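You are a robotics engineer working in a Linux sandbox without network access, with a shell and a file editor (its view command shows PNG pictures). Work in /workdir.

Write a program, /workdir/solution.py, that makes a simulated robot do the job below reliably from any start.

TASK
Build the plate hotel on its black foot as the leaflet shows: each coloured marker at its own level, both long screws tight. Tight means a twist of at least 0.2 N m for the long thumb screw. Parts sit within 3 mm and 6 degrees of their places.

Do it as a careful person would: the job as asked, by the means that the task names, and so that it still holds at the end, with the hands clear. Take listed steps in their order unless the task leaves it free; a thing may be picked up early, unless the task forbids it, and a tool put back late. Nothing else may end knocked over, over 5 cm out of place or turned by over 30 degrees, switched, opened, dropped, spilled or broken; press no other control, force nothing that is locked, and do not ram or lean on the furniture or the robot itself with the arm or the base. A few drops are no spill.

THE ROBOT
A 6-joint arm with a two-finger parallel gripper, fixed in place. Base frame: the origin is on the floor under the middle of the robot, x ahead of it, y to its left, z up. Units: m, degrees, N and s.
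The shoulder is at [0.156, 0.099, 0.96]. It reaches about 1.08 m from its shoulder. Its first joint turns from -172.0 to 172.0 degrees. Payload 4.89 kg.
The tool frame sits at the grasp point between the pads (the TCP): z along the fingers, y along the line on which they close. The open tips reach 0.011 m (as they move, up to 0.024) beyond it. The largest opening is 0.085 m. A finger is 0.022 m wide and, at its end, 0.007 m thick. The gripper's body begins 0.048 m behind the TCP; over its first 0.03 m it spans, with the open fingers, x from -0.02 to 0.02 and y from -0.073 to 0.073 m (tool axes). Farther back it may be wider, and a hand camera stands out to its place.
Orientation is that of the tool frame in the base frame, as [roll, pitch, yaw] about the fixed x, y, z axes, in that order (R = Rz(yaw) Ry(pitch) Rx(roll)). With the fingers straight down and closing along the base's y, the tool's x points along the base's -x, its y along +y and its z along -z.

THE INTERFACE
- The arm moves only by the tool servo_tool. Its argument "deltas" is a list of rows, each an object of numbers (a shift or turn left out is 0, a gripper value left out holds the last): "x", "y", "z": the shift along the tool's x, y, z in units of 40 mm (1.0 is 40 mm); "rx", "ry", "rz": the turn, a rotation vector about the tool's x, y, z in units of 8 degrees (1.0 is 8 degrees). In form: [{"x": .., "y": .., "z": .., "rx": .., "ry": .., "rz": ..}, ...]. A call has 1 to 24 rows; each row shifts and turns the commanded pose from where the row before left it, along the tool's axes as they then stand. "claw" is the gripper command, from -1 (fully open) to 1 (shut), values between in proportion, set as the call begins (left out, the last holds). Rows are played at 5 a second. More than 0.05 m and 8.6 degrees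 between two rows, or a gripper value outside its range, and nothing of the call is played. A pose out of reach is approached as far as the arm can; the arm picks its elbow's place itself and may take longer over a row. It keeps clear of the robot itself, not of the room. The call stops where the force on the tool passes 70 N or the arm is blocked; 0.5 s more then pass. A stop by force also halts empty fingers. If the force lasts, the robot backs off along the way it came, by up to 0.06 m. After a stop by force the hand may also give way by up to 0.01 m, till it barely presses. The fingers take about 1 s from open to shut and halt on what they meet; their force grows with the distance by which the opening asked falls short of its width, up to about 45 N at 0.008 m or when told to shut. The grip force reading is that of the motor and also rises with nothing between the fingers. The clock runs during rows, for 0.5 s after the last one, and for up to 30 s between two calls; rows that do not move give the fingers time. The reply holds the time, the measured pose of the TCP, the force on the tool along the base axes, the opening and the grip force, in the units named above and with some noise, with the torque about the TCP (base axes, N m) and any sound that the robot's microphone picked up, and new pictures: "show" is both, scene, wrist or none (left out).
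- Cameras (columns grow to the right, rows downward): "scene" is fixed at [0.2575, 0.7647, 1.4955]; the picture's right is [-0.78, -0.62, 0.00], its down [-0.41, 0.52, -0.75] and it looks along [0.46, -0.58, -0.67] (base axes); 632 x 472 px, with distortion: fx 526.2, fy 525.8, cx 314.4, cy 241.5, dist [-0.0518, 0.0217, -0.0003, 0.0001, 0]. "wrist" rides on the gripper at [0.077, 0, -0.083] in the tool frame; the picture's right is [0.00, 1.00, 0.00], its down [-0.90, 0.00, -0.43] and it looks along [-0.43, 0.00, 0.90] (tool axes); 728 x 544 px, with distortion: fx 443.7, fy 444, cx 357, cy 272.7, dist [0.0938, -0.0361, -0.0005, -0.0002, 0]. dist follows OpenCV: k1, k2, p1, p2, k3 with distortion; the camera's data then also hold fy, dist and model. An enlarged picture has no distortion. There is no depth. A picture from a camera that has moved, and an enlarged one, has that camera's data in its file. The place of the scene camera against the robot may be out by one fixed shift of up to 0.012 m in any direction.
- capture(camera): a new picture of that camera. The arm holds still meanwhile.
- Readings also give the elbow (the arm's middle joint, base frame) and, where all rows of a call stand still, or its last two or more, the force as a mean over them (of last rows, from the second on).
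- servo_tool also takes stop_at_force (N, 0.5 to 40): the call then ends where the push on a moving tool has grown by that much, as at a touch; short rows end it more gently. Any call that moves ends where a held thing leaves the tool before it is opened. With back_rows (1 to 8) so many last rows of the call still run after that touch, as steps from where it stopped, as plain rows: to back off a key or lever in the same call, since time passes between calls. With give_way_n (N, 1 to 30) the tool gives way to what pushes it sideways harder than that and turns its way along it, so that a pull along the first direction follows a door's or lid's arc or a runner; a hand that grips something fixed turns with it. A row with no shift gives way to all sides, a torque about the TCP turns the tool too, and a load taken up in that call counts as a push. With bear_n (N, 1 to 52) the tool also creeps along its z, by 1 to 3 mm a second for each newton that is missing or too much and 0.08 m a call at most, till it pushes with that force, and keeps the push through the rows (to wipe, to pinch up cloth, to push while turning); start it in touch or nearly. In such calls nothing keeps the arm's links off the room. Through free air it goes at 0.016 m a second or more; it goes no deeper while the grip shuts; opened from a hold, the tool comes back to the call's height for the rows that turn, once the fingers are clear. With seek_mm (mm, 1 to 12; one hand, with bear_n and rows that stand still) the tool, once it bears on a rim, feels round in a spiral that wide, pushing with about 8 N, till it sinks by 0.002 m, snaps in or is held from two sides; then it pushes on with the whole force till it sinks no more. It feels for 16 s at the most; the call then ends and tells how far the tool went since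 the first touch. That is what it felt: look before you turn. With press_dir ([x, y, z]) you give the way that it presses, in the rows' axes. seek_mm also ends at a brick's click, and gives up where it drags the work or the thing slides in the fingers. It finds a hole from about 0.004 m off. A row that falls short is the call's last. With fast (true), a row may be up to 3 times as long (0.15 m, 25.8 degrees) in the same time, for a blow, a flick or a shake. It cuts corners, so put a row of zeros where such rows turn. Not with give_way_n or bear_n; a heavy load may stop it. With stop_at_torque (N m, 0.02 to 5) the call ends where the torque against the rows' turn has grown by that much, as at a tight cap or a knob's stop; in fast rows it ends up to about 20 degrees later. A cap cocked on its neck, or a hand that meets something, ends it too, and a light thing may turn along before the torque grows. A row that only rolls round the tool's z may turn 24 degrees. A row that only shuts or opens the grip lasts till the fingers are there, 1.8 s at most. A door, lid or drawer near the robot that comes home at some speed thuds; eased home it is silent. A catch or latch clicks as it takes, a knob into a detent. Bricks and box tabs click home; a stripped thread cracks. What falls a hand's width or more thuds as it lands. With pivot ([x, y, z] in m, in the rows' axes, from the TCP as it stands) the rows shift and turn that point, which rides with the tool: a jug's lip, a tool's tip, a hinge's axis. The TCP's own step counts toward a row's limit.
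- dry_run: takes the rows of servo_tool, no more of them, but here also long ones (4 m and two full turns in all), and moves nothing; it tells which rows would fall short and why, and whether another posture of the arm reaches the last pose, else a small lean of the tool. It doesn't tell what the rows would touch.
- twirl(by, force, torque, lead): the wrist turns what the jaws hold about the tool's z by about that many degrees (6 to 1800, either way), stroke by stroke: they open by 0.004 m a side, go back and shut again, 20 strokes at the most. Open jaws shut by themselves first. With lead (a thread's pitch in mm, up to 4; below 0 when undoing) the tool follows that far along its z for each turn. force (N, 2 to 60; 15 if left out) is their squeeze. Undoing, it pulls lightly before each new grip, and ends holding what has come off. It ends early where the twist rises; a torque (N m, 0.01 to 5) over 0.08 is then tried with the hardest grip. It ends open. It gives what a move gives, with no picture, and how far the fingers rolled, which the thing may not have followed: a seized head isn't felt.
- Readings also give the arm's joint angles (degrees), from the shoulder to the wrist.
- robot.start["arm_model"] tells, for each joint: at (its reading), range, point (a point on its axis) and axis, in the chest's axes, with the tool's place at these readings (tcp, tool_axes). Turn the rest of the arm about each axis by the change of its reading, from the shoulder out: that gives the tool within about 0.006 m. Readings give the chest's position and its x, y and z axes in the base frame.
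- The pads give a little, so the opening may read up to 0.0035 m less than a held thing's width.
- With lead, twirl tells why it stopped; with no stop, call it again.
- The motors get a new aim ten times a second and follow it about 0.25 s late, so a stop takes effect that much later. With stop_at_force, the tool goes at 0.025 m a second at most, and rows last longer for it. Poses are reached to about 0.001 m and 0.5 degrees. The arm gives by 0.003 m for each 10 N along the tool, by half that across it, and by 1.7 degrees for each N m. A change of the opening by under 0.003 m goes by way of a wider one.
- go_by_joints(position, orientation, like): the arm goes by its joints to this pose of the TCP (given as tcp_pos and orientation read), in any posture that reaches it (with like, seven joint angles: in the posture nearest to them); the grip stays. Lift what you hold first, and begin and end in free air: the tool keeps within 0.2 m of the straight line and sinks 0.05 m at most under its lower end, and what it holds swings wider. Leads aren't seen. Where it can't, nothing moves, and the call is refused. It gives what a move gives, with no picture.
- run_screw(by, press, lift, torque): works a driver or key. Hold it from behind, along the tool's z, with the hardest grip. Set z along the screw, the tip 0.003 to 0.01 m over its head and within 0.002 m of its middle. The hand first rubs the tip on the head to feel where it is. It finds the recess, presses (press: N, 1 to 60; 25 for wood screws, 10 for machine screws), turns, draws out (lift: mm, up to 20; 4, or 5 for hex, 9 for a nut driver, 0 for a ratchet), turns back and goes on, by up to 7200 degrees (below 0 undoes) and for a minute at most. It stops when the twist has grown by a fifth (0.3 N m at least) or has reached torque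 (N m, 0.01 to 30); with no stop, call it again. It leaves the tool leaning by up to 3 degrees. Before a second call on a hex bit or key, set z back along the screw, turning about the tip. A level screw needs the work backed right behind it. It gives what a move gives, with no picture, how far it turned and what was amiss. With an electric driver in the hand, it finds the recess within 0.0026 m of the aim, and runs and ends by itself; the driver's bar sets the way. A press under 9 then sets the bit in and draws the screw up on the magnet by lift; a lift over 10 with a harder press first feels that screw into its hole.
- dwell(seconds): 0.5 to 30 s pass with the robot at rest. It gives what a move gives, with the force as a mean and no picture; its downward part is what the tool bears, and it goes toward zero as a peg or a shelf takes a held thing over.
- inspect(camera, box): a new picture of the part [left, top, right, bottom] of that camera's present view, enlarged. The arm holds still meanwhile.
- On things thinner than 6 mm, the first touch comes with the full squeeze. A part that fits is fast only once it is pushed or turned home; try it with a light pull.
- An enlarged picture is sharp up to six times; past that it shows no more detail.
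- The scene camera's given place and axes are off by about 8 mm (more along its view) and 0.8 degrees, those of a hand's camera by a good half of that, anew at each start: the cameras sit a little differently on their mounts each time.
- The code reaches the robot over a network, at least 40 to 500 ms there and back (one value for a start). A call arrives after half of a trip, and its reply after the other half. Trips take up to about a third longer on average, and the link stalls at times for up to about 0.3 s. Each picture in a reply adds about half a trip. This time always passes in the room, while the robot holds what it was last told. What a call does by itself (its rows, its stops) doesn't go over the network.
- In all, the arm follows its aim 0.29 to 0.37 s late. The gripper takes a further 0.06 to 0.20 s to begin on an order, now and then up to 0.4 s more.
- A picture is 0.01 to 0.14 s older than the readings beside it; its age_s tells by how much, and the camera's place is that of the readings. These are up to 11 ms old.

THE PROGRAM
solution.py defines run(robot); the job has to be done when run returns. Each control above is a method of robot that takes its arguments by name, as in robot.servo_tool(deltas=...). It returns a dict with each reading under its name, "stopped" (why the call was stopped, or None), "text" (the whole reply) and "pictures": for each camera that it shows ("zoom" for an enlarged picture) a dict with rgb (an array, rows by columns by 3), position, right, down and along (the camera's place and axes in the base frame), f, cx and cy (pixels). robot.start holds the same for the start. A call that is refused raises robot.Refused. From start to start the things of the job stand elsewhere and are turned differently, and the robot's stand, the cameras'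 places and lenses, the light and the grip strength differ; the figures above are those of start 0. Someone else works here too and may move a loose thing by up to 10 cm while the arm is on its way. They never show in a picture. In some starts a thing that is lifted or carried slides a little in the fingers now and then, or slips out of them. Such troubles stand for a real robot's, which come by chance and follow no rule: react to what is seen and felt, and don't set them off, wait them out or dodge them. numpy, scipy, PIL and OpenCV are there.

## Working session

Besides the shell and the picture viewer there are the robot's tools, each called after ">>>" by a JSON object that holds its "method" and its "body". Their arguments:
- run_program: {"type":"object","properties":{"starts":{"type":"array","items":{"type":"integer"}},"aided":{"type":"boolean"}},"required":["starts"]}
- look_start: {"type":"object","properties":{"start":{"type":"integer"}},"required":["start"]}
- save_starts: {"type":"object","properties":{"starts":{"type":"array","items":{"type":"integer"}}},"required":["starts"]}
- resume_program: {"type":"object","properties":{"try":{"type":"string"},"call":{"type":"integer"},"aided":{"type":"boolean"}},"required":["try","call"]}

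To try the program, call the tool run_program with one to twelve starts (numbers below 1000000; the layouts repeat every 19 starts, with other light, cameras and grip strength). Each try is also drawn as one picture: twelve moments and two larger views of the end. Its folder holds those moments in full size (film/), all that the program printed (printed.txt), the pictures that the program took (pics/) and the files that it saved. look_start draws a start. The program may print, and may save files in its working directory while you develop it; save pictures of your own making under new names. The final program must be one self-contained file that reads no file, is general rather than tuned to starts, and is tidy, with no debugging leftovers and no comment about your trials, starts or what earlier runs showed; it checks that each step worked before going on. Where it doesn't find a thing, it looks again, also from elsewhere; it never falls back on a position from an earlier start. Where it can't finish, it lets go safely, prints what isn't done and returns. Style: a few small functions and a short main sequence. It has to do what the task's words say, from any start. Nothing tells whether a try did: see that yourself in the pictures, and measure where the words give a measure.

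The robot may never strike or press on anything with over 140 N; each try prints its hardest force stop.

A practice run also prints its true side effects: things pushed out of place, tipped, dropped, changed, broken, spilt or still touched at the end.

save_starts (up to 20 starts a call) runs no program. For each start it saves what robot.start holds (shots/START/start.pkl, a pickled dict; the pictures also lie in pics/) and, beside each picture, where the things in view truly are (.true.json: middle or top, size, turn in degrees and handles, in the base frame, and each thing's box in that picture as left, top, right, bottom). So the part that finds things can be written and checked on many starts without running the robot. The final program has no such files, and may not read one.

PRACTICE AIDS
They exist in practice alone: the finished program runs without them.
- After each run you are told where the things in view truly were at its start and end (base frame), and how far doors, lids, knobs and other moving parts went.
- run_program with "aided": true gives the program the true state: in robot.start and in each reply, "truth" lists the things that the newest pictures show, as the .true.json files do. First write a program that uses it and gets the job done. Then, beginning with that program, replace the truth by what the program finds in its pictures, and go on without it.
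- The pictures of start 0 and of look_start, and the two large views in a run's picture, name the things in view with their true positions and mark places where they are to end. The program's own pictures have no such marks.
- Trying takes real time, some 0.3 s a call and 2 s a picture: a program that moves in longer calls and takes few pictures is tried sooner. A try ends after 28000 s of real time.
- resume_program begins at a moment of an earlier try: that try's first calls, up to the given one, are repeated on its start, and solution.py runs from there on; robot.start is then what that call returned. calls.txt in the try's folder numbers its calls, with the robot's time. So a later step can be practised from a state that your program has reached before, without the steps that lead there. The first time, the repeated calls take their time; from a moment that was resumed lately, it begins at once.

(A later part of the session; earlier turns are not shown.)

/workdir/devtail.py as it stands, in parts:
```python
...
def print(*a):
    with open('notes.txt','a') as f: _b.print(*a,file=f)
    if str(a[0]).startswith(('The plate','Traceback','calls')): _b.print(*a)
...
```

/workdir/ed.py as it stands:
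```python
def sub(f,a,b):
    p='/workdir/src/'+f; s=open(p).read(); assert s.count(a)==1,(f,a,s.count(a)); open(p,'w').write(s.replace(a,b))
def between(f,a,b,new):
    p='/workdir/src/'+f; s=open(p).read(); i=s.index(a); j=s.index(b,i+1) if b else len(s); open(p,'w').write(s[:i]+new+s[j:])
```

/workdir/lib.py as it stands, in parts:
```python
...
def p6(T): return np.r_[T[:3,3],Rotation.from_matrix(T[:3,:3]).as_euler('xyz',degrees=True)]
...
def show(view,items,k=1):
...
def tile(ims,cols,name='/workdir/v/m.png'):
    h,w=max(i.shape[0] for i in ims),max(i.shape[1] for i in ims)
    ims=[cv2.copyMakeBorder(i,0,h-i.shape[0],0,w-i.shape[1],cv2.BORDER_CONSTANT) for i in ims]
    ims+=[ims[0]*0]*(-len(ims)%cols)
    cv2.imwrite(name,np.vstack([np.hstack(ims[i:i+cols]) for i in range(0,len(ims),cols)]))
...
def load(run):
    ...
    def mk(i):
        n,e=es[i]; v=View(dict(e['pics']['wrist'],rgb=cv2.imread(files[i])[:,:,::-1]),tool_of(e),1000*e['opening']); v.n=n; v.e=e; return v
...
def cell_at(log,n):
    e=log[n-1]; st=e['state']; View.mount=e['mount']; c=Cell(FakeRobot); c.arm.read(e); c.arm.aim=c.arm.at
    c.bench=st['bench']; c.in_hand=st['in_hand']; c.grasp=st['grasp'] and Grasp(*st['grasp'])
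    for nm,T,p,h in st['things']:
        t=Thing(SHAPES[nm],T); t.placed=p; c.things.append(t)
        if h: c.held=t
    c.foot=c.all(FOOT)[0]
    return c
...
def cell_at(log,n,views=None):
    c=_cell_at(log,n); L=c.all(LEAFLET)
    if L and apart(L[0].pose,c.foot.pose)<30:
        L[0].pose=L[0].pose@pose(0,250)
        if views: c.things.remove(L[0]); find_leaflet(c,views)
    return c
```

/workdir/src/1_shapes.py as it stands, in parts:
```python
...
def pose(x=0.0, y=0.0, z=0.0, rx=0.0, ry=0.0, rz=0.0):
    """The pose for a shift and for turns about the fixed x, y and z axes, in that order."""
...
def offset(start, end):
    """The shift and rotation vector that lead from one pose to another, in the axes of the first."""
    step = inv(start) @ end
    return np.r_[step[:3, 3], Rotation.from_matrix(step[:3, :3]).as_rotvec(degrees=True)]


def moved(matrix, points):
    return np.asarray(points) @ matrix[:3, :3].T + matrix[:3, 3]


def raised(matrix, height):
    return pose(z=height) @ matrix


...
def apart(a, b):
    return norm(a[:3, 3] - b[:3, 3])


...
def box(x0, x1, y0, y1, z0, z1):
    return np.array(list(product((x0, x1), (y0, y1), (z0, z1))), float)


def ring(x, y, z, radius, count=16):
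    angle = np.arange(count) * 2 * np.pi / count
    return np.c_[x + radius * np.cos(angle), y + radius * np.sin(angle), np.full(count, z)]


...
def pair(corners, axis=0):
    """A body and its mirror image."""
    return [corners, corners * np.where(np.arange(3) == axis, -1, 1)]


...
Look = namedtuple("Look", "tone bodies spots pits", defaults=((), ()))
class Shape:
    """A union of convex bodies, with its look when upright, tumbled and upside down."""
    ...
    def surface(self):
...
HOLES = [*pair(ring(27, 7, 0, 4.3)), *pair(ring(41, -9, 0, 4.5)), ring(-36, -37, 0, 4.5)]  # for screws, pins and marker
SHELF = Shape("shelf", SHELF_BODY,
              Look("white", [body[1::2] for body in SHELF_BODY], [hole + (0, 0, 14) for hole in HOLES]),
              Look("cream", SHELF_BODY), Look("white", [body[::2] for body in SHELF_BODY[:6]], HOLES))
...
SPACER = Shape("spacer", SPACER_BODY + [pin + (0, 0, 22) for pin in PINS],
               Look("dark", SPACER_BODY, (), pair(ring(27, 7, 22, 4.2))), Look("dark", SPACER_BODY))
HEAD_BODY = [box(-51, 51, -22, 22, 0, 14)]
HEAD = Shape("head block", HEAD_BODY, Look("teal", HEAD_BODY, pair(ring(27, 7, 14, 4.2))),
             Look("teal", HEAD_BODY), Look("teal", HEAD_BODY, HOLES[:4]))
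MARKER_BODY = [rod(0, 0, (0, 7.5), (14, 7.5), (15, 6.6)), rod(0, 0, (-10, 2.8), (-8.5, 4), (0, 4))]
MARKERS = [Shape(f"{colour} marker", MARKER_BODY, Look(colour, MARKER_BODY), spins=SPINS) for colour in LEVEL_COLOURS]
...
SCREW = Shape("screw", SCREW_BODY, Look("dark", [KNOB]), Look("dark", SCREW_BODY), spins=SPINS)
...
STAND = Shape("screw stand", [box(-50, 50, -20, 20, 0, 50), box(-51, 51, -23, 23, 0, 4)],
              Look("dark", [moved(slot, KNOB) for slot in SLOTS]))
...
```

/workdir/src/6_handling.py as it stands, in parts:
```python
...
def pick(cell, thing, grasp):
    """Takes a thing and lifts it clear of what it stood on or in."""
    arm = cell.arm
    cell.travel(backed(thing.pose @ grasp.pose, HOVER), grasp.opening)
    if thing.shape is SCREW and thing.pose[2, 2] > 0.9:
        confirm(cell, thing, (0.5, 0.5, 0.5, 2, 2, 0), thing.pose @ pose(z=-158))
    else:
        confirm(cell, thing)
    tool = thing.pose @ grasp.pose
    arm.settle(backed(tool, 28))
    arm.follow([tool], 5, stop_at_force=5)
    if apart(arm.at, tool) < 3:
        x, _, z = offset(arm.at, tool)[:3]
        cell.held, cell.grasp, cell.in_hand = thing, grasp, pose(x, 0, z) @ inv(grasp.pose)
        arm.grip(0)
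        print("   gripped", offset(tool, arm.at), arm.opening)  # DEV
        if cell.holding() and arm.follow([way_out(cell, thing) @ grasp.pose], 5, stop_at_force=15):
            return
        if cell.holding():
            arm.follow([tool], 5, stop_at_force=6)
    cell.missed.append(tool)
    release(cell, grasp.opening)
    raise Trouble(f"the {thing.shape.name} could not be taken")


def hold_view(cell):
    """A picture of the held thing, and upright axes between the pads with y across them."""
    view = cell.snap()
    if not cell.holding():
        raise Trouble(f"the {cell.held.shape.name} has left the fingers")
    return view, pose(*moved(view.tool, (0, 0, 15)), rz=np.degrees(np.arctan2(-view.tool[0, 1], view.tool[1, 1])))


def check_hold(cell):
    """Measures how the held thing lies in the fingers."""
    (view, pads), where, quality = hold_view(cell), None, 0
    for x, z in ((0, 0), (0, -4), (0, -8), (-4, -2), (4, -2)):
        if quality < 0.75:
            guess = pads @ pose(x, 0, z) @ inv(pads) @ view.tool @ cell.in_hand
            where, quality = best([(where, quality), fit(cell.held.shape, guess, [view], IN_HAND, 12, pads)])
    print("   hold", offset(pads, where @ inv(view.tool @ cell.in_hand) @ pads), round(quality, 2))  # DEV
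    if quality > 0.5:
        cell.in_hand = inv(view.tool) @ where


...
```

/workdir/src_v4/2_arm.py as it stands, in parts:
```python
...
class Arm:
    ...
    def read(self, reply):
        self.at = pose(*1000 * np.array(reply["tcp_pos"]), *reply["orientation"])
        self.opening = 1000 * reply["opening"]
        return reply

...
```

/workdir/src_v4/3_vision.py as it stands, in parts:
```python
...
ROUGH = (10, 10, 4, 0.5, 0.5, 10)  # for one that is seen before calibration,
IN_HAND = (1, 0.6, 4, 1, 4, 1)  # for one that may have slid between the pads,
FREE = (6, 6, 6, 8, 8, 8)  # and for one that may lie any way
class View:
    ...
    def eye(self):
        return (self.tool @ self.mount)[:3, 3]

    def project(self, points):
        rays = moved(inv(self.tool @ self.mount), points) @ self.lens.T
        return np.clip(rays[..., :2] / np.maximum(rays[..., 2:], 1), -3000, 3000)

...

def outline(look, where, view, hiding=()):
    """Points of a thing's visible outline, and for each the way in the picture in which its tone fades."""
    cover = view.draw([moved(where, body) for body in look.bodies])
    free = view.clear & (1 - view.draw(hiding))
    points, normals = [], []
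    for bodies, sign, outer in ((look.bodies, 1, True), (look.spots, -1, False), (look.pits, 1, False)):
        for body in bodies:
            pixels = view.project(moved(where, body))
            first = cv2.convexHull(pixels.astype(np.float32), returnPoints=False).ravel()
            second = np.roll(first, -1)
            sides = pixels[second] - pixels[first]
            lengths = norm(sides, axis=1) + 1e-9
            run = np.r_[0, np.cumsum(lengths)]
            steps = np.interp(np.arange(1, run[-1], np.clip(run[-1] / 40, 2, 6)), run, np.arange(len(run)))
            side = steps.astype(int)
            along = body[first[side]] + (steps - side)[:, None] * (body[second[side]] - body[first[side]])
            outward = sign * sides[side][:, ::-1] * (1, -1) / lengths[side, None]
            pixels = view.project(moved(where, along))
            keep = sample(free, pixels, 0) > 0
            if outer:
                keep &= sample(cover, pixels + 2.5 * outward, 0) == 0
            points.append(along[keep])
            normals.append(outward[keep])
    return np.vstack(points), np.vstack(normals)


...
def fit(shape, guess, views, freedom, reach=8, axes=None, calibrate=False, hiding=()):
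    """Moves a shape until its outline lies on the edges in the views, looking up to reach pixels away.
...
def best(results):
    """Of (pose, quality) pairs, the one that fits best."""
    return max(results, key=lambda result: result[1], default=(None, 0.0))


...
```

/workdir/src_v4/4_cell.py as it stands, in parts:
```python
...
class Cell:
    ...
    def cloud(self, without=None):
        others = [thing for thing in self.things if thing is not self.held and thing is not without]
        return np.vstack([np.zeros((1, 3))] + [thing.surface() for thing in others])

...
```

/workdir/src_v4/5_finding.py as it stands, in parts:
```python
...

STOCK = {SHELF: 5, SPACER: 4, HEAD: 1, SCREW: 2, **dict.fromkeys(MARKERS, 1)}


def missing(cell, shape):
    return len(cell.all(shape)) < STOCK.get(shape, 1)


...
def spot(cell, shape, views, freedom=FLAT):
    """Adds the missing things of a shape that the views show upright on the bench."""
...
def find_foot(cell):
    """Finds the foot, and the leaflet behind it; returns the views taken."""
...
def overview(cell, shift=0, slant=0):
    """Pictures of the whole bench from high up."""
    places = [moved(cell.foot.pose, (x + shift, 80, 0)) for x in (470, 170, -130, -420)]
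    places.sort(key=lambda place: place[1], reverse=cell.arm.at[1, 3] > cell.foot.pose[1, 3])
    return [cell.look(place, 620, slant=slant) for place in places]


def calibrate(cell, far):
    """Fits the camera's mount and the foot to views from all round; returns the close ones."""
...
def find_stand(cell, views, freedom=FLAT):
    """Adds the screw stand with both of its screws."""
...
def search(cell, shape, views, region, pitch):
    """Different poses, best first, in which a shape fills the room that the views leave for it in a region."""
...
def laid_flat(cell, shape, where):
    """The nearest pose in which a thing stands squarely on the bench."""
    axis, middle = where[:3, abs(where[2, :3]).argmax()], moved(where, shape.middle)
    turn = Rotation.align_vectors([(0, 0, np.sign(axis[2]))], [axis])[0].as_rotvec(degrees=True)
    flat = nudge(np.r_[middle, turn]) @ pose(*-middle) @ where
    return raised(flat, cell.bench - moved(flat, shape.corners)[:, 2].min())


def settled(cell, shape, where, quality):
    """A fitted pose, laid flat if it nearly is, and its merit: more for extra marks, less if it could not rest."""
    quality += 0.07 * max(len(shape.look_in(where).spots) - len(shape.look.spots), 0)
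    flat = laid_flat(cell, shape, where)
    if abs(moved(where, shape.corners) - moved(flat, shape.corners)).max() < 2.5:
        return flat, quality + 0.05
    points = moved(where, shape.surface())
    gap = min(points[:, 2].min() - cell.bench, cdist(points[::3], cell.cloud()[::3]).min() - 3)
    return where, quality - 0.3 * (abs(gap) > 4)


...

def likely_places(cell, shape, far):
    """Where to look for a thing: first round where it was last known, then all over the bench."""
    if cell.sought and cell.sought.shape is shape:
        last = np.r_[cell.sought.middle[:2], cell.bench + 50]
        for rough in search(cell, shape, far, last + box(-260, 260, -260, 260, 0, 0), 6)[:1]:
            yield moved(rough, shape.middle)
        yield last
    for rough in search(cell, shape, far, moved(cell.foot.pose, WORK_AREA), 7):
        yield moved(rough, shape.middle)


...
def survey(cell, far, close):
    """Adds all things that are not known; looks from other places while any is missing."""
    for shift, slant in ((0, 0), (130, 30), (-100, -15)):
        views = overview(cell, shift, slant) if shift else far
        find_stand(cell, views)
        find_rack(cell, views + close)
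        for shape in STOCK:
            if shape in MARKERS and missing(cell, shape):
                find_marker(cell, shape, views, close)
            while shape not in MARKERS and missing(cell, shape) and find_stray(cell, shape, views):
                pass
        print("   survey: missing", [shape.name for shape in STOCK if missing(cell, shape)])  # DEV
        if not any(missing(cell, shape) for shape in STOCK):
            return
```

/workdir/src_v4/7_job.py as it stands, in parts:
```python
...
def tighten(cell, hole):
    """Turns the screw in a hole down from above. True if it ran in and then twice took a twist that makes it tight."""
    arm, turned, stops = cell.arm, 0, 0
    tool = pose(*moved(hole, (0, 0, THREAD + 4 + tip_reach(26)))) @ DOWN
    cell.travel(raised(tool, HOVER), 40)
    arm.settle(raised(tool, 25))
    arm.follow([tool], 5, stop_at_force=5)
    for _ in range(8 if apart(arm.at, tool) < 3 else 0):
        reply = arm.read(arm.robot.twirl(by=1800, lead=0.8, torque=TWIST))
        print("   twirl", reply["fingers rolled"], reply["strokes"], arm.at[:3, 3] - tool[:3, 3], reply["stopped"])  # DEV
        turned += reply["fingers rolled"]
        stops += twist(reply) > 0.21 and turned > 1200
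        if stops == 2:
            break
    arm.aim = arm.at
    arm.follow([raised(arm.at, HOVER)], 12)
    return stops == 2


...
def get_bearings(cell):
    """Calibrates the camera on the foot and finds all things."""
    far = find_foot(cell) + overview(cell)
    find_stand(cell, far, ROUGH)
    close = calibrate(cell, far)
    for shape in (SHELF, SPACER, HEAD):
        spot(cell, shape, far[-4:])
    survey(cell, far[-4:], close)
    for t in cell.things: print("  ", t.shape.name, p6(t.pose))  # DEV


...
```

View /workdir/v/m.png

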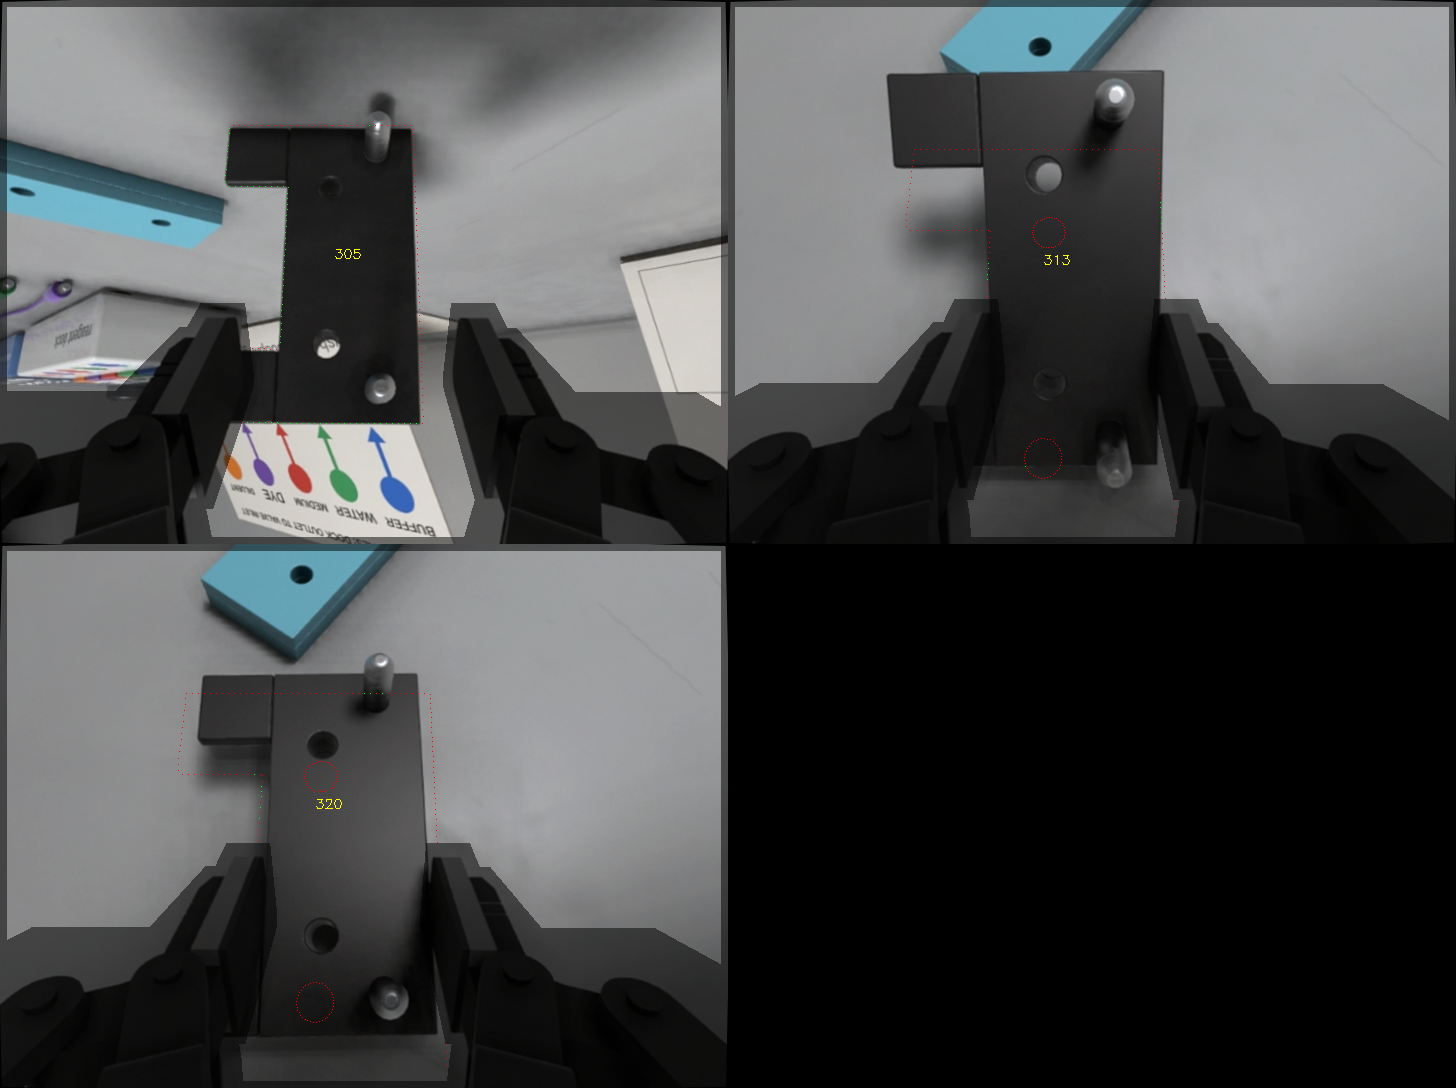

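```bash
cd /workdir && python3 - <<'E'
from ed import *
sub('1_shapes.py','''HEAD = Shape("head block", HEAD_BODY, Look("teal", HEAD_BODY, pair(ring(27, 7, 14, 4.2))),
             Look("teal", HEAD_BODY), Look("teal", HEAD_BODY, HOLES[:4]))''','''HEAD_HOLES = pair(ring(27, 7, 14, 4.2))
HEAD = Shape("head block", HEAD_BODY, Look("teal", HEAD_BODY, HEAD_HOLES),
             Look("teal", HEAD_BODY, HEAD_HOLES + HOLES[:4]))''')
sub('3_vision.py','''def outline(look, where, view, hiding=()):''','''def faces(mark, where, view):
    """Whether a round mark on a thing is turned to the camera. Those at height 0 are on its underside."""
    sight = moved(inv(where), view.eye) - mark[0]
    return sight[2] / norm(sight) * (1 if mark[0, 2] else -1) > 0.3


def outline(look, where, view, hiding=()):''')
sub('3_vision.py','''        for body in bodies:
            pixels = view.project(moved(where, body))''','''        for body in (body for body in bodies if outer or faces(body, where, view)):
            pixels = view.project(moved(where, body))''')
between('5_finding.py','def settled(','def likely_places','''def settled(cell, shape, guess, views):
    """The fit near a guess, laid flat if it nearly is, and its merit: more for more holes, less if it can't rest."""
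    where, quality = fit(shape, guess, views, FREE, 10)
    quality += 0.14 * (shape is HEAD) * np.mean([faces(HOLES[0], where, view) for view in views])
    flat = laid_flat(cell, shape, where)
    if abs(moved(where, shape.corners) - moved(flat, shape.corners)).max() < 2.5:
        return flat, quality + 0.05
    points = moved(where, shape.surface())
    gap = min(points[:, 2].min() - cell.bench, cdist(points[::3], cell.cloud()[::3]).min() - 3)
    return where, quality - 0.3 * (abs(gap) > 4)


def examine(cell, shape, views, place):
    """The pose and the fit of a thing that close views show near a place, lying any way."""
    guesses = search(cell, shape, views, place + box(-190, 190, -190, 190, 0, 0), 4)[:10]
    guesses += [laid_flat(cell, shape, guess) for guess in guesses[:3]]
    results = sorted((settled(cell, shape, guess, views) for guess in guesses), key=lambda result: -result[1])
    middle = shape.bodies[0].mean(0)
    flips = [pose(*middle, *turn) @ pose(*-middle) for turn in 180 * np.eye(3)]
    results += [settled(cell, shape, where @ flip, views) for where, _ in results[:3] for flip in flips]
    global RES; RES = results  # DEV
    return best(results)


''')
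sub('5_finding.py','''STOCK = {SHELF: 5, SPACER: 4, HEAD: 1, SCREW: 2, **dict.fromkeys(MARKERS, 1)}
''','''STOCK = {SHELF: 5, SPACER: 4, HEAD: 1, SCREW: 2, **dict.fromkeys(MARKERS, 1)}
VANTAGES = ((0, 0), (130, 30), (-100, -15))  # shifts and slants for looking over the bench
''')
sub('5_finding.py','''    for shift, slant in ((0, 0), (130, 30), (-100, -15)):
        views =''','''    for shift, slant in VANTAGES:
        views =''')
between('7_job.py','    far = find_foot(cell) + overview(cell)','    for t in cell.things: print','''    first, far = find_foot(cell), []
    for shift, slant in VANTAGES:
        if missing(cell, STAND):
            far += overview(cell, shift, slant)
            find_stand(cell, first + far, ROUGH)
    close = calibrate(cell, first + far)
    for shape in (SHELF, SPACER, HEAD):
        spot(cell, shape, far)
    survey(cell, far, close)
''')
sub('6_handling.py','''    if apart(arm.at, tool) < 3:
        x, _, z = offset(arm.at, tool)[:3]
''','''    x, _, z = offset(arm.at, tool)[:3]
    if z < 3:
''')
sub('7_job.py','range(8 if apart(arm.at, tool) < 3 else 0)','range(8 if arm.at[2, 3] < tool[2, 3] + 3 else 0)')
between('6_handling.py','def check_hold(cell):','    print("   hold"','''def check_hold(cell):
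    """Measures how the held thing lies in the fingers, in which it may have slid."""
    (view, pads), where, quality = hold_view(cell), None, 0
    for x, z in sorted(product(range(-18, 19, 6), (0, -4, -8, -12)), key=norm):
        if quality < 0.75:
            guess = pads @ pose(x, 0, z) @ inv(pads) @ view.tool @ cell.in_hand
            slid, agreed = fit(cell.held.shape, guess, [view], IN_HAND, 12, pads)
            where, quality = best([(where, quality), (slid, agreed - norm((x, z)) / 200)])
''')
E
cat > t20.py <<'E'
# replay all hold checks of logged runs
import lib,warnings; warnings.simplefilter('ignore')
from lib import *
out=[]
lib.print=lambda *a: out.append(a)
for run in sys.argv[1:]:
    run=run.split('/')[-1]; log,es,mk=load(run); n=0
    for i,(m,e) in enumerate(es):
        st=e['state']
        if not st or not st['grasp'] or abs(e['opening']*1000-st['grasp'][1])>2.5 or m+1>=len(log): continue
        c=cell_at(log,m)
        if c.held is None or c.held.shape is SCREW: continue
        v=mk(i); c.snap=lambda:v; old=log[m]['state']['in_hand']; t0=time.time(); check_hold(c); n+=1
        d=offset(old,c.in_hand)
        if norm(d[:3])>1 or norm(d[3:])>1.5 or out[-1][2]<0.55: print(run,m,c.held.shape.name,'vs logged',d,'slide',out[-1][1],out[-1][2],'%.1fs'%(time.time()-t0),flush=True)
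    print(run,n,flush=True)
E
timeout 560 python3 t20.py runs/023_start2{29,34,37,38,39,40,42,43,44,45}
```

```text
023_start229 74 blue marker vs logged [ 5.5 -0.1 -1.4 -0.1  0.7  0. ] slide [ 5.9  0.2 -1.6  0.1 -0.3  0.1] 0.75 0.2s
023_start229 193 yellow marker vs logged [ 1.3 -0.  -0.8  0.   1.7 -0. ] slide [ 5.6  0.1 -2.5  0.1  2.5  0. ] 0.87 0.0s
023_start229 294 blue marker vs logged [ 3.9  0.1 -2.7  0.1  5.2  0. ] slide [ 5.5 -0.  -2.7  0.   3.   0. ] 0.77 0.0s
023_start229 360 purple marker vs logged [-2.9 -0.1  1.9 -0.  -3.1 -0. ] slide [ 0.2 -0.2 -1.  -0.1 -2.3 -0. ] 0.76 0.0s
023_start229 20
023_start234 181 green marker vs logged [ 1.2 -0.  -0.8  0.   1.7  0. ] slide [ 5.6 -0.1 -2.4 -0.1  2.1 -0. ] 0.81 0.0s
023_start234 17
023_start237 388 purple marker vs logged [ 3.8 -0.1 -2.7 -0.1  5.3 -0. ] slide [ 5.6 -0.  -1.9 -0.1  3.  -0. ] 0.87 0.0s
023_start237 22
023_start238 376 purple marker vs logged [-2.9 -0.1  1.8 -0.1 -3.2 -0. ] slide [ 0.3 -0.  -0.3  0.  -2.8 -0. ] 0.79 0.0s
023_start238 18
023_start239 34 blue marker vs logged [ 1.7  0.  -0.3  0.   0.1  0. ] slide [ 5.9  0.3 -1.4  0.2 -0.1  0.2] 0.91 0.0s
023_start239 16
023_start240 143 green marker vs logged [ 1.4 -0.1 -1.  -0.   1.5 -0. ] slide [ 5.8 -0.1 -3.9 -0.1  1.9 -0. ] 0.84 0.0s
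023_start240 236 blue marker vs logged [-3.2  0.2  1.1  0.1 -1.5  0.1] slide [ 0.2  0.1 -0.5  0.  -0.9  0. ] 0.73 0.1s
023_start240 313 spacer vs logged [0. 0. 0. 0. 0. 0.] slide [-17.8  -0.5  -3.9  -0.2  13.3  -1.1] 0.28 0.3s
023_start240 320 spacer vs logged [ 14.7   0.5 -12.4   0.    2.    0.8] slide [-15.2  -0.4 -12.3  -0.   -2.    0.7] 0.67 0.3s
023_start240 327 spacer vs logged [ 14.2   0.2 -11.8  -0.4   2.2   0.3] slide [-14.8  -0.3 -11.7   0.4  -2.2   0.4] 0.65 0.3s
023_start240 334 spacer vs logged [ 14.1   0.3 -12.   -0.3   1.3   0.2] slide [-14.4  -0.3 -11.9   0.3  -1.3   0.2] 0.67 0.3s
023_start240 410 purple marker vs logged [-2.6  0.   1.9 -0.  -3.1  0. ] slide [ 0.6 -0.  -0.8 -0.  -2.4  0. ] 0.76 0.0s
023_start240 28
023_start242 17
023_start243 100 yellow marker vs logged [ 3.9  0.1 -2.7  0.   5.3  0. ] slide [ 5.5  0.  -2.5  0.   3.   0. ] 0.94 0.0s
023_start243 15
023_start244 239 spacer vs logged [-1.  -0.2  0.1 -0.5  0.5 -0.1] slide [ 0.5 -0.1 -0.5 -0.8 -0.  -0.1] 0.64 0.3s
023_start244 16
023_start245 20
```

```bash
cd /workdir && python3 - <<'E'
import glob,re,numpy as np
n=0;nf=0
for f in sorted(glob.glob('runs/0[12]*/notes.txt')):
    L=open(f).read().split('\n')
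    for i,l in enumerate(L):
        m=re.match(r'\s*hold \[(.*)\] (\S+)',l)
        if m:
            v=np.array(m[1].split(),float); n+=1
            felt='felt' in L[i+2]
            nf+=felt
            if (abs(v[0])>2.2 or felt or v[2]<-3) and 'hold' not in L[i-3]: print(f[5:17],v[[0,2,4]],m[2],re.sub(r'\s+',' ',L[i+1]),re.sub(r'\s+',' ',L[i+2]) if felt else '')
print(n,nf)
E
```

```text
019_start209 [ 0.2 -0.5 -0.5] 0.79  put spacer [0.3 1.4 3.9] 0  felt [ 1.5 -0.8 -0.7]
019_start209 [ 0.  -3.7 -0.8] 0.66  put shelf [ 0.4 -0.1 -0.3] 0 
019_start209 [ 0.4 -4.7  0.7] 0.95  put head block [ 0.2 -0.1 -1. ] 0 
019_start210 [ 3.9 -2.3  0.6] 0.83  put green marker [0.4 0.2 7.7] 0  felt [ 2.8 -0.3 -2. ]
019_start211 [ 3.1 -0.3 -2.8] 0.42  put spacer [-0.5 -0.3 4.4] 0  felt [-0.8 -1.9 -2.6]
019_start211 [-0.   0.  -0.5] 0.48  put shelf [-0.2 -0. 4.1] 0  felt [ 3.7 1.3 -1.5]
019_start212 [ 3.6 -4.3  2.6] 0.81  put green marker [-0.2 0.6 -2.8] 0 
019_start212 [ 0.4 -0.5 -0.6] 0.83  put spacer [0.5 0. 3.6] 0  felt [-0.5 0.4 -0.2]
019_start212 [ 0.1 -0.3 -0.4] 0.97  put shelf [0.2 0.4 4.1] 0  felt [2.9 0.8 4.9]
019_start212 [ 0.3  0.4 -1.6] 1.0  put green marker [ 0.4 -0.1 8.3] 0  felt [ 1.8 -1.5 -0.4]
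019_start212 [-0.1 -0.3 -0.5] 0.68  put shelf [-0.1 0.4 13.8] 0  felt [ 0.3 1.5 13.8]
019_start212 [ 0.2 -0.2 -0.3] 0.95  put shelf [-0.4 -0.4 17.7] 0  felt [ 0.8 2. 13.8]
019_start212 [ 0.3 -0.3 -0.2] 0.68  put shelf [-0.2 0.3 14.1] 0  felt [ 0.6 -0.6 13.9]
019_start212 [ 0.  -0.3  0. ] 0.7  put shelf [ 0.4 0.6 17.5] 0  felt [ 2.2 -1.8 13.9]
019_start213 [ 1.  -3.8 -0.2] 0.66  put spacer [ 0.6 -0.3 -1.2] 0 
019_start213 [ 0.5 -0.3 -0.1] 0.81  put shelf [-0.1 -0.7 18.1] 0  felt [ 0.3 0.8 -0.8]
019_start218 [ 3.9 -0.7 -1.4] 0.78  put red marker [-0.2 0.6 9.6] 4.3  felt [1.3 2.5 3.6]
019_start218 [ 0.2 -0.4 -1.1] 1.0  put green marker [-0.1 -0.3 8.2] 0  felt [ 1.9 5.5 -0.8]
019_start218 [0.3 0.2 0.7] 0.78  put blue marker [-0.5 0.2 10.1] 4.3  felt [1.7 4.6 2.8]
019_start218 [ 0.2 -0.3  0.3] 0.97  put purple marker [ 0.1 -0.3 10. ] 2.8  felt [0.9 3.4 1.1]
019_start220 [ 4.1 -1.5 -0.2] 0.86  put blue marker [ 0.6 -0.4 9.5] 4.3  felt [-1.9 -2.4 2.4]
019_start220 [-0.2 -6.3 -1.3] 0.69  put shelf [-0.2 0.3 -0. ] 0 
019_start220 [ 0.  -2.3 -0. ] 0.74  put spacer [ 0.4 -0.2 3.2] 0  felt [-0. 0.4 -1.8]
019_start220 [ 0.2  0.1 -0.9] 0.88  put purple marker [-0.3 0.3 8.9] 4.3  felt [ 4.4 -0.3 4.7]
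019_start220 [ 3.7 -3.2  1.1] 0.77  put green marker [0.1 1.5 9.4] 2.8  felt [ 2.2 -1.9 -0.5]
019_start220 [ 0.1 -0.5 -0.3] 0.77  put spacer [0.1 0.6 3.6] 0  felt [-2.8 -0.4 -1. ]
019_start220 [ 3.9 -2.9  0.5] 0.89  put blue marker [ 1.5 -0.8 7.6] 0  felt [ 3.8 -1.5 -2.4]
019_start222 [ 3.3 -4.7 -0.8] 0.29  put spacer [-0.4 -0.8 8. ] 0  felt [ 1.8 -0.6 -3. ]
019_start223 [ 0.2 -0.4  0. ] 0.99  put shelf [-0.5 -0.2 17.5] 0  felt [-0.3 1.3 -3.5]
019_start223 [ 0.5 -0.3 -0.5] 1.0  put shelf [ 0.1 -0.6 5.5] 0  felt [-0.9 -1.9 2.6]
019_start223 [ 0.2 -0.2 -0.6] 0.99  put shelf [-1.1 0.5 17.4] 0  felt [ 1.3 2.5 -1.6]
019_start225 [ 0.2  0.4 -1.6] 0.78  put blue marker [0.9 0.5 8.5] 0  felt [ 6.2 -2.5 -0.4]
019_start225 [ 0.4 -0.7 -0.1] 0.68  put shelf [ 0.6 -0.2 17.9] 0  felt [-1. 1.6 -0.5]
019_start225 [-0.4 -0.2 -0.2] 0.7  put spacer [-0.4 0.7 4.8] 0  felt [-3.7 1.5 -0.6]
019_start225 [ 0.  -6.6  1.1] 0.89  put shelf [-0.3 0. 18.1] 0  felt [-0.8 1.7 -0.7]
019_start225 [ 3.6 -1.   0.6] 0.65  put spacer [-0. -0. 0.3] 0 
019_start226 [ 0.1 -0.1 -0.4] 1.0  put red marker [ 0.8 -0.8 8.6] 0  felt [ 0.5 1.1 -0.5]
019_start227 [ 4.  -2.5  0.5] 0.86  put green marker [-0.1 0.8 7.2] 0  felt [ 3.2 2.8 -2.6]
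019_start227 [ 0.9 -0.9 -0.9] 0.69  put shelf [ 0.5 -0.4 17.4] 0  felt [ 3.9 -3.9 0.2]
020_start230 [-0.  -5.3  0.9] 0.88  put shelf [ 0.4 0.5 -0.4] 0 
020_start241 [ 0.5 -0.3 -0. ] 0.8  put spacer [0. 0.7 3.1] 0  felt [ 0.4 1.8 -1.5]
020_start241 [ -0.  -15.8  -0. ] 0.72  put spacer [-0.1 -0.3 -0.3] 0 
020_start241 [ 4.  -2.5  0.4] 0.77  put green marker [ 0.5 -1.2 7.5] 0  felt [ 2.8 1.1 -2.5]
020_start241 [ 3.8 -1.8  1.5] 0.83  put blue marker [0.5 0.2 8. ] 0  felt [ 4. 2.4 -2.5]
020_start241 [ 0.3 -0.1 -0.3] 0.75  put spacer [-0.7 0.2 3.4] 0  felt [ 1.9 1.2 -0.8]
020_start241 [ 0.1 -0.4 -0.2] 0.94  put head block [-0.4 -0.3 6.8] 0  felt [ 4.1 -2.5 6.3]
020_start241 [ 0.9 -1.8 -0.5] 0.95  put head block [ 0.1 -0.6 6.6] 0  felt [2.1 4.6 6.7]
022_start213 [ 4.5 -0.7 -0.5] 0.65  put shelf [ 1.1 0. -0.2] 0 
023_start229 [ 3.9 -1.8  0.8] 0.9  put yellow marker [-0.5 -0.4 8.6] 0  felt [ 2. -0.8 -1.5]
023_start229 [ 0.3 -0.4 -2.8] 0.76  put green marker [-0.9 -0.6 9.4] 0  felt [ 1.4 1.2 -0.1]
023_start229 [ 3.9 -2.7  0.8] 0.93  put purple marker [ 0.4 -0.2 7.3] 0  felt [ 2.9 -0.3 -2.6]
023_start229 [-0.5 -1.3 -0.1] 0.89  put head block [-0.1 -0.1 3.8] 0  felt [-5.1 -1.5 0.1]
023_start231 [ 3.5 -4.2  3. ] 0.78  put green marker [ 0.5 0.8 -3.7] 0 
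023_start231 [ 0.7 -3.4 -0.8] 0.67  put spacer [ 0. 0. -0.7] 0 
023_start234 [ 0.3 -0.6 -0.1] 0.74  put shelf [ 0.7 -0.7 17.5] 0  felt [-0.6 0.2 -0.4]
023_start234 [ 3.9 -1.7  0.4] 0.8  put green marker [0.7 0.4 8.2] 0  felt [ 2.7 0.4 -1.9]
023_start234 [ 0.4 -0.2 -0.1] 0.79  put spacer [-0.1 -0.1 3.4] 0  felt [-0.5 1.7 -0.9]
023_start234 [ 0.2 -0.5 -0.1] 0.97  put shelf [-0.2 0.8 17.5] 0  felt [ 0.8 1.1 -0.7]
023_start237 [ 0.1 -3.5 -0.5] 0.81  put spacer [-0.4 -0.3 -0.3] 0 
023_start237 [ 0.3  0.3 -2.3] 0.78  put purple marker [-0.9 -0.2 9.4] 0  felt [ 3.1 -3.4 -0.4]
023_start238 [ 0.3 -3.7 -0.6] 0.83  put spacer [ 0.1 0.1 -0.2] 0 
023_start238 [-0.  -5.9 -0.6] 0.75  put shelf [ 0.5 0.3 -0.2] 0 
023_start238 [-0.4 -3.5 -0.3] 0.64  put shelf [ 0.1 -0.3 -0.2] 0 
023_start238 [ 3.9 -1.8  0.4] 0.87  put purple marker [ 0.2 -0.2 8.4] 0  felt [ 2.6 -1.4 -1.5]
023_start238 [ 0.7 -0.5 -0.5] 0.93  put head block [-0.4 0.4 4.7] 0  felt [-2.2 -2.1 -0.9]
023_start239 [ 4.2 -1.1 -0.2] 0.91  put blue marker [-0.5 0.5 9.3] 4.3  felt [-2.3 -2.1 3.2]
023_start239 [ 0.6 -4.4 -0.3] 0.86  put spacer [-0.5 -0. -0.3] 0 
023_start239 [ 0.6 -3.5 -0.6] 0.99  put head block [ 0.5 -0.4 -0.6] 0 
023_start240 [ 0.2 -6.2 -0.1] 0.76  put spacer [ 0.1 -0.1 -0.5] 0 
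023_start240 [ 4.  -2.9  0.3] 0.83  put green marker [ 0.5 -0. 7.1] 0  felt [ 2.9 -1.3 -2.6]
023_start240 [ 3.7 -1.4  0.6] 0.78  put blue marker [0.8 0.2 8.9] 2.8  felt [2.4 3.4 0.6]
023_start240 [ 4.  -4.2  3.2] 0.15  put spacer [-0. 1. 12.8] 0  felt [ 2. 6.4 12.9]
023_start240 [ 4.  -2.6  0.6] 0.93  put purple marker [-0.1 0.2 7.7] 0  felt [ 2.7 -0.2 -2.6]
023_start240 [ 0.7 -0.1  0. ] 0.65  put head block [-0.3 -0.8 6.9] 0  felt [ 4.6 -3.6 6.8]
023_start240 [ 0.1 -0.3 -0.7] 0.97  put head block [-0.4 0. 3.4] 0  felt [ 3.5 -2.3 -0.7]
023_start242 [ 0.5 -0.1 -0.2] 0.78  put spacer [0.2 0.9 3.8] 0  felt [-0.4 -0.4 -2.8]
023_start243 [-0.  -0.2 -0.3] 0.8  put spacer [ 0.7 -0.4 4.1] 0  felt [-0.2 0.1 -0.5]
023_start244 [ 1.1 -0.8 -0.2] 0.65  put spacer [ 0.8 -0.7 2.9] 0  felt [-0.8 -2.2 -1.1]
023_start244 [ 1.4 -0.6 -0.5] 0.75  put spacer [ 0.2 -0.9 3. ] 0  felt [ 1.1 -0.1 -1.3]
023_start244 [ 0.2 -0.4 -0.6] 0.87  put shelf [ 0.7 -0.2 18.2] 0  felt [-0.8 1.8 -0.4]
023_start244 [ 0.1  0.1 -1. ] 0.72  put spacer [-0. 0.4 4.8] 0  felt [ 0.3 1.7 -0.4]
023_start244 [ 0.5 -0.2 -0.3] 0.89  put shelf [ 0.3 0.4 18.7] 0  felt [ 0.1 0.7 -0.4]
023_start244 [ 0.  -0.3  0.3] 0.95  put head block [0.2 0.5 2.6] 0  felt [-6.3 -1.9 0.4]
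488 89
```

```bash
cd /workdir && python3 - <<'E'
from ed import *
between('6_handling.py','def check_hold(cell):','    print("   hold"','''def check_hold(cell):
    """Measures how the held thing lies in the fingers: it may have slid down, as it stood or as it hangs now."""
    (view, pads), where, quality = hold_view(cell), None, 0
    held = view.tool @ cell.in_hand
    former_up = (held @ inv(cell.held.pose))[:3, 2]
    for early, late in sorted(product(range(0, 25, 4), (0, 5, 10)), key=sum):
        if quality < 0.75:
            guess = raised(pose(*-early * former_up) @ held, -late)
            slid, agreed = fit(cell.held.shape, guess, [view], IN_HAND, 12, pads)
            where, quality = best([(where, quality), (slid, agreed - (early + late) / 200)])
''')
E
timeout 560 python3 t20.py runs/023_start2{29,31,34,37,38,39,40,42,43,44,45} runs/022* runs/020_* runs/019_start2{09,11,12,18,20,22,25}
```

```text
023_start229 74 blue marker vs logged [ 7.3 -0.1 -1.9 -0.1  1.3  0. ] slide [ 7.8  0.2 -1.9  0.1  0.4  0.1] 0.74 0.1s
023_start229 193 yellow marker vs logged [-2.9 -0.2  1.8 -0.1 -3.4 -0. ] slide [ 0.2 -0.  -0.2 -0.1 -2.6 -0. ] 0.71 0.0s
023_start229 360 purple marker vs logged [-2.9 -0.1  1.9 -0.  -3.1 -0. ] slide [ 0.2 -0.2 -1.  -0.1 -2.3 -0. ] 0.76 0.0s
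023_start229 20
023_start231 44 green marker vs logged [ 3.1  0.  -3.2 -0.  -3.3  0. ] slide [ 0.8  0.1 -0.9  0.  -0.3 -0. ] 0.74 0.1s
023_start231 23
023_start234 181 green marker vs logged [-2.7  0.1  1.6  0.1 -3.6  0. ] slide [ 0.3  0.  -0.2  0.  -3.2  0. ] 0.62 0.0s
023_start234 17
023_start237 22
023_start238 376 purple marker vs logged [-2.9 -0.1  1.8 -0.1 -3.2 -0. ] slide [ 0.3 -0.  -0.3  0.  -2.8 -0. ] 0.79 0.0s
023_start238 18
023_start239 16
023_start240 109 spacer vs logged [-1.1  0.1  0.6 -0.2 -0.4  0.1] slide [ 0.2 -0.1 -0.7 -0.2  0.   0.1] 0.71 0.3s
023_start240 143 green marker vs logged [-2.6  0.1  1.8  0.1 -3.7  0. ] slide [ 0.6  0.1 -1.3  0.1 -3.3  0. ] 0.68 0.0s
023_start240 313 spacer vs logged [0. 0. 0. 0. 0. 0.] slide [-16.9  -0.7  -1.    0.9  20.3   0.4] 0.48 0.3s
023_start240 320 spacer vs logged [ 14.9   0.6 -13.   -0.1   0.8   0.6] slide [-15.1  -0.4 -13.    0.1  -0.8   0.6] 0.7 0.2s
023_start240 327 spacer vs logged [ 14.4   0.2 -12.4  -0.5   1.1   0.2] slide [-14.6  -0.4 -12.3   0.5  -1.1   0.2] 0.67 0.3s
023_start240 334 spacer vs logged [ 14.    0.2 -11.6  -0.3   2.    0.3] slide [-14.4  -0.3 -11.5   0.3  -2.    0.3] 0.65 0.3s
023_start240 410 purple marker vs logged [-2.6  0.   1.9 -0.  -3.1  0. ] slide [ 0.6 -0.  -0.8 -0.  -2.4  0. ] 0.76 0.0s
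023_start240 28
023_start242 17
023_start243 148 green marker vs logged [-0.2 -0.   1.  -0.  -0.6  0. ] slide [-0.  -0.2 -1.3 -0.1 -1.1  0. ] 0.74 0.1s
023_start243 15
023_start244 16
023_start245 20
022_start213 3
020_start230 3
020_start241 203 green marker vs logged [-2.7 -0.1  2.  -0.1 -2.7 -0.1] slide [ 0.6  0.1 -0.6  0.1 -2.3  0. ] 0.62 0.0s
020_start241 255 blue marker vs logged [-2.9  0.   2.   0.  -2.9  0. ] slide [ 0.2  0.1  0.1  0.1 -1.4  0. ] 0.74 0.0s
020_start241 368 shelf vs logged [ 0. -0. -0. -0. -0. -0.] slide [-0.1  0.1 -0.1 -0.1 -0.4  0.4] 0.54 0.5s
020_start241 23
019_start209 20
019_start211 250 spacer vs logged [ 0.  0.  0.  0.  0. -0.] slide [ 3.1  0.5 -0.3  0.4 -2.8  0.3] 0.41 0.3s
019_start211 284 green marker vs logged [ 0.5  0.1 -0.7  0.  -1.6  0. ] slide [ 0.3  0.1 -1.2  0.1 -4.2  0. ] 0.79 0.0s
019_start211 506 shelf vs logged [0. 0. 0. 0. 0. 0.] slide [-0.  -0.2  0.   3.1 -0.5  0.1] 0.49 0.5s
019_start211 17
019_start212 63 green marker vs logged [ 3.9  0.1 -4.   0.1 -4.1 -0. ] slide [ 0.2 -0.  -0.2 -0.1 -1.4  0. ] 0.64 0.1sTraceback (most recent call last):
  File "/workdir/t20.py", line 13, in <module>
    v=mk(i); c.snap=lambda:v; old=log[m]['state']['in_hand']; t0=time.time(); check_hold(c); n+=1
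                                                                              ~~~~~~~~~~^^^
  File "<string>", line 1095, in check_hold
ValueError: matmul: Input operand 0 does not have enough dimensions (has 0, gufunc core with signature (n?,k),(k,m?)->(n?,m?) requires 1)
```

```bash
cd /workdir && python3 - <<'E'
from ed import *
sub('6_handling.py','agreed - (early + late) / 200)','agreed - np.sqrt(early + late) / 25)')
sub('6_handling.py','print("   hold", offset(','print("   hold", where is not None and offset(')
E
timeout 580 python3 t20.py runs/023_start2{29,31,34,37,38,39,40,42,43,44,45} runs/022* runs/020_* runs/019_start2{09,10,11,12,13,18,20,22,25} | grep logged; cat o1.txt | grep -E "^0|done|FAIL" | paste - - 
```

```text
023_start229 74 blue marker vs logged [ 3.6 -0.1 -0.8 -0.1 -0.8  0. ] slide [ 3.8  0.2 -1.2  0.1 -1.7  0.1] 0.67 0.1s
023_start229 193 yellow marker vs logged [-2.9 -0.2  1.8 -0.1 -3.4 -0. ] slide [ 0.2 -0.  -0.2 -0.1 -2.6 -0. ] 0.71 0.0s
023_start229 360 purple marker vs logged [-2.9 -0.1  1.9 -0.  -3.1 -0. ] slide [ 0.2 -0.2 -1.  -0.1 -2.3 -0. ] 0.76 0.0s
023_start231 44 green marker vs logged [ 3.9 -0.2 -4.1 -0.1 -4.1 -0. ] slide [ 0.1 -0.1  0.   0.1 -1.1 -0. ] 0.72 0.1s
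023_start234 181 green marker vs logged [-2.7  0.1  1.6  0.1 -3.6  0. ] slide [ 0.3  0.  -0.2  0.  -3.2  0. ] 0.62 0.0s
023_start238 376 purple marker vs logged [-2.9 -0.1  1.8 -0.1 -3.2 -0. ] slide [ 0.3 -0.  -0.3  0.  -2.8 -0. ] 0.79 0.0s
023_start239 34 blue marker vs logged [ 3.6  0.1 -0.7  0.1  0.1  0.1] slide [ 7.8  0.3 -1.7  0.3 -0.1  0.2] 0.83 0.0s
023_start240 109 spacer vs logged [-1.1  0.1  0.6 -0.2 -0.4  0.1] slide [ 0.2 -0.1 -0.7 -0.2  0.   0.1] 0.64 0.3s
023_start240 143 green marker vs logged [-2.6  0.1  1.8  0.1 -3.7  0. ] slide [ 0.6  0.1 -1.3  0.1 -3.3  0. ] 0.62 0.0s
023_start240 236 blue marker vs logged [-3.2  0.2  1.1  0.1 -1.5  0.1] slide [ 0.2  0.1 -0.5  0.  -0.9  0. ] 0.73 0.1s
023_start240 313 spacer vs logged [0. 0. 0. 0. 0. 0.] slide [-16.9  -0.7  -1.    0.9  20.3   0.4] 0.4 0.2s
023_start240 320 spacer vs logged [ 14.9   0.6 -13.   -0.1   0.8   0.6] slide [-15.1  -0.4 -13.    0.1  -0.8   0.6] 0.62 0.2s
023_start240 327 spacer vs logged [ 14.4   0.2 -12.4  -0.5   1.1   0.2] slide [-14.6  -0.4 -12.3   0.5  -1.1   0.2] 0.59 0.2s
023_start240 334 spacer vs logged [ 14.    0.2 -11.6  -0.3   2.    0.3] slide [-14.4  -0.3 -11.5   0.3  -2.    0.3] 0.57 0.2s
023_start240 410 purple marker vs logged [-3.   0.   2.2 -0.  -3.2  0. ] slide [ 0.2 -0.  -0.5 -0.  -2.5  0. ] 0.74 0.0s
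023_start243 148 green marker vs logged [-0.2 -0.   1.  -0.  -0.6  0. ] slide [-0.  -0.2 -1.3 -0.1 -1.1  0. ] 0.74 0.1s
023_start243 164 spacer vs logged [ 1.1  0.5 -1.1  1.  -0.8 -0.5] slide [ 0.5  0.3 -1.4  0.5 -1.4 -0.7] 0.66 0.3s
020_start241 203 green marker vs logged [-3.2 -0.2  2.5 -0.2 -2.3 -0.1] slide [ 0.2  0.1 -0.1  0.1 -1.9  0. ] 0.61 0.0s
020_start241 255 blue marker vs logged [-2.9  0.   2.   0.  -2.9  0. ] slide [ 0.2  0.1  0.1  0.1 -1.4  0. ] 0.74 0.0s
020_start241 368 shelf vs logged [ 0. -0. -0. -0. -0. -0.] slide [-0.1  0.1 -0.1 -0.1 -0.4  0.4] 0.54 0.5s
019_start210 306 green marker vs logged [-2.8 -0.2  2.  -0.1 -3.3 -0. ] slide [ 0.3  0.  -0.5 -0.  -2.7  0. ] 0.68 0.0s
019_start211 250 spacer vs logged [ 0.  0.  0.  0.  0. -0.] slide [ 2.   0.3 -0.  -0.5 -2.   0.5] 0.4 0.3s
019_start211 284 green marker vs logged [ 0.5  0.1 -0.7  0.  -1.6  0. ] slide [ 0.3  0.1 -1.2  0.1 -4.2  0. ] 0.79 0.0s
019_start211 506 shelf vs logged [0. 0. 0. 0. 0. 0.] slide [-0.  -0.2  0.   3.1 -0.5  0.1] 0.49 0.5s
019_start212 63 green marker vs logged [ 3.9  0.1 -4.   0.1 -4.1 -0. ] slide [ 0.2 -0.  -0.2 -0.1 -1.4  0. ] 0.64 0.1s
019_start212 106 green marker vs logged [ 0.  0. -0. -0. -0. -0.] slide False 0 0.0s
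019_start212 379 shelf vs logged [0. 0. 0. 0. 0. 0.] slide [ 0.2  0.  -2.5  0.8  0.4 -0. ] 0.49 0.6s
019_start218 58 red marker vs logged [-3.9 -0.   0.8  0.   1.8 -0. ] slide [ 0.3 -0.   0.3 -0.   0.4 -0. ] 0.81 0.0s
019_start220 451 green marker vs logged [-2.2  0.   0.7 -0.1 -2.4  0. ] slide [-0.3 -0.2  0.1 -0.1 -0.3  0.2] 0.79 0.0s
019_start220 655 blue marker vs logged [-2.8  0.   2.1  0.1 -3.3  0. ] slide [ 0.3 -0.  -1.   0.  -2.8  0. ] 0.71 0.1s
019_start222 28 spacer vs logged [0. 0. 0. 0. 0. 0.] slide [ 0.3  0.1 -2.8  1.2  3.6  0.1] 0.22 0.2s
019_start225 416 spacer vs logged [-0.3 -1.1  0.5 -0.4 -0.5 -3.7] slide [-0.3 -0.1 -0.3 -0.4 -0.4 -0.1] 0.69 0.2s
019_start225 451 spacer vs logged [-0.7 -2.9 -0.2  0.4  0.3  3.8] slide [ 0.4  0.3 -0.1  0.2 -3.1  0.1] 0.64 0.2s
019_start225 508 spacer vs logged [ 0.  0.  0. -0. -0. -0.] slide [ 0.1 -0.1  1.2 -0.3  0.4  0. ] 0.16 0.1s
019_start225 517 spacer vs logged [ 0.  0.  0. -0. -0. -0.] slide [ 1.5  0.3  2.9  0.2 -4.9  0. ] 0.15 0.2s
023_start228 0 21	   done 40
023_start229 1 21	   done 45
023_start231 3 21	   done 73
023_start234 6 21	   done 26
023_start237 9 21	   done 59
023_start238 10 21	   done 43
023_start239 11 21	
```

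```bash
cd /workdir && python3 - <<'E'
from ed import *
sub('6_handling.py','''    for early, late in sorted(product(range(0, 25, 4), (0, 5, 10)), key=sum):''','''    slides = [0] if cell.held.shape in MARKERS else range(0, 25, 4)  # a marker is too small to be ranged by its size
    for early, late in sorted(product(slides, (0, 5, 10)), key=sum):''')
E
cat > t21.py <<'E'
# head block orientation from the close views of a recovery
import lib,warnings; warnings.simplefilter('ignore')
from lib import *
import re
for f in sorted(glob.glob('runs/0[12]*/notes.txt')):
    run=f.split('/')[1]
    for m in re.finditer(r'\[(\d+)\] stray head block \[(.*?)\] \[(.*?)\] (\S+)',open(f).read()):
        n=int(m[1]); log,es,mk=load(run); c=cell_at(log,n); c.things=[t for t in c.things if t.shape is not HEAD]
        views=[mk(i) for i,(k,e) in enumerate(es) if k<=n and k>n-9][-4:]
        w,q=examine(c,HEAD,views,np.array(m[2].split(),float))
        alt=sorted({round(qq,2) for ww,qq in lib.RES if norm(offset(ww,w))>12})[::-1][:3]
        print(run,n,'logged',m[3],m[4],'now',p6(w),round(q,2),alt,flush=True)
        tile([show(v,[(HEAD,w)]) for v in views],2,f'v/head_{run[-3:]}_{n}.png')
E
timeout 500 python3 t21.py
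```

```text
020_start241 421 logged  853.5 -187.4  738.7    0.     0.    89.3 0.92 now [ 853.7 -187.4  752.7 -180.     0.   -90.6] 1.07 [np.float64(0.93), np.float64(0.92), np.float64(0.57)]
020_start241 483 logged  858.8 -187.6  767.1 -140.7   -0.2   89.3 0.61 now [ 854.3 -187.1  753.8  176.1   -0.1  -90.8] 1.0 [np.float64(0.9), np.float64(0.56), np.float64(0.55)]
020_start241 500 logged  853.9 -187.   738.7    0.     0.    89.2 0.91 now [ 853.9 -187.   752.7 -180.     0.   -90.7] 1.05 [np.float64(0.92), np.float64(0.91), np.float64(0.56)]
020_start241 564 logged  856.8 -186.6  753.8  176.5    0.   -90.6 0.89 now [ 856.4 -186.6  752.7  180.     0.   -90.6] 1.08 [np.float64(0.93), np.float64(0.92), np.float64(0.57)]
023_start240 444 logged  709.5 -180.9  762.    90.     0.   -50.9 1.02 now [ 698.6 -189.7  762.   -90.     0.   -50.9] 0.94 [np.float64(0.94), np.float64(0.93), np.float64(0.83)]
023_start240 522 logged  680.4 -243.   791.   -45.5  -90.     0.  0.94 now [ 680.4 -243.   791.   -45.6  -90.     0. ] 0.89 [np.float64(0.79), np.float64(0.78), np.float64(0.75)]
```

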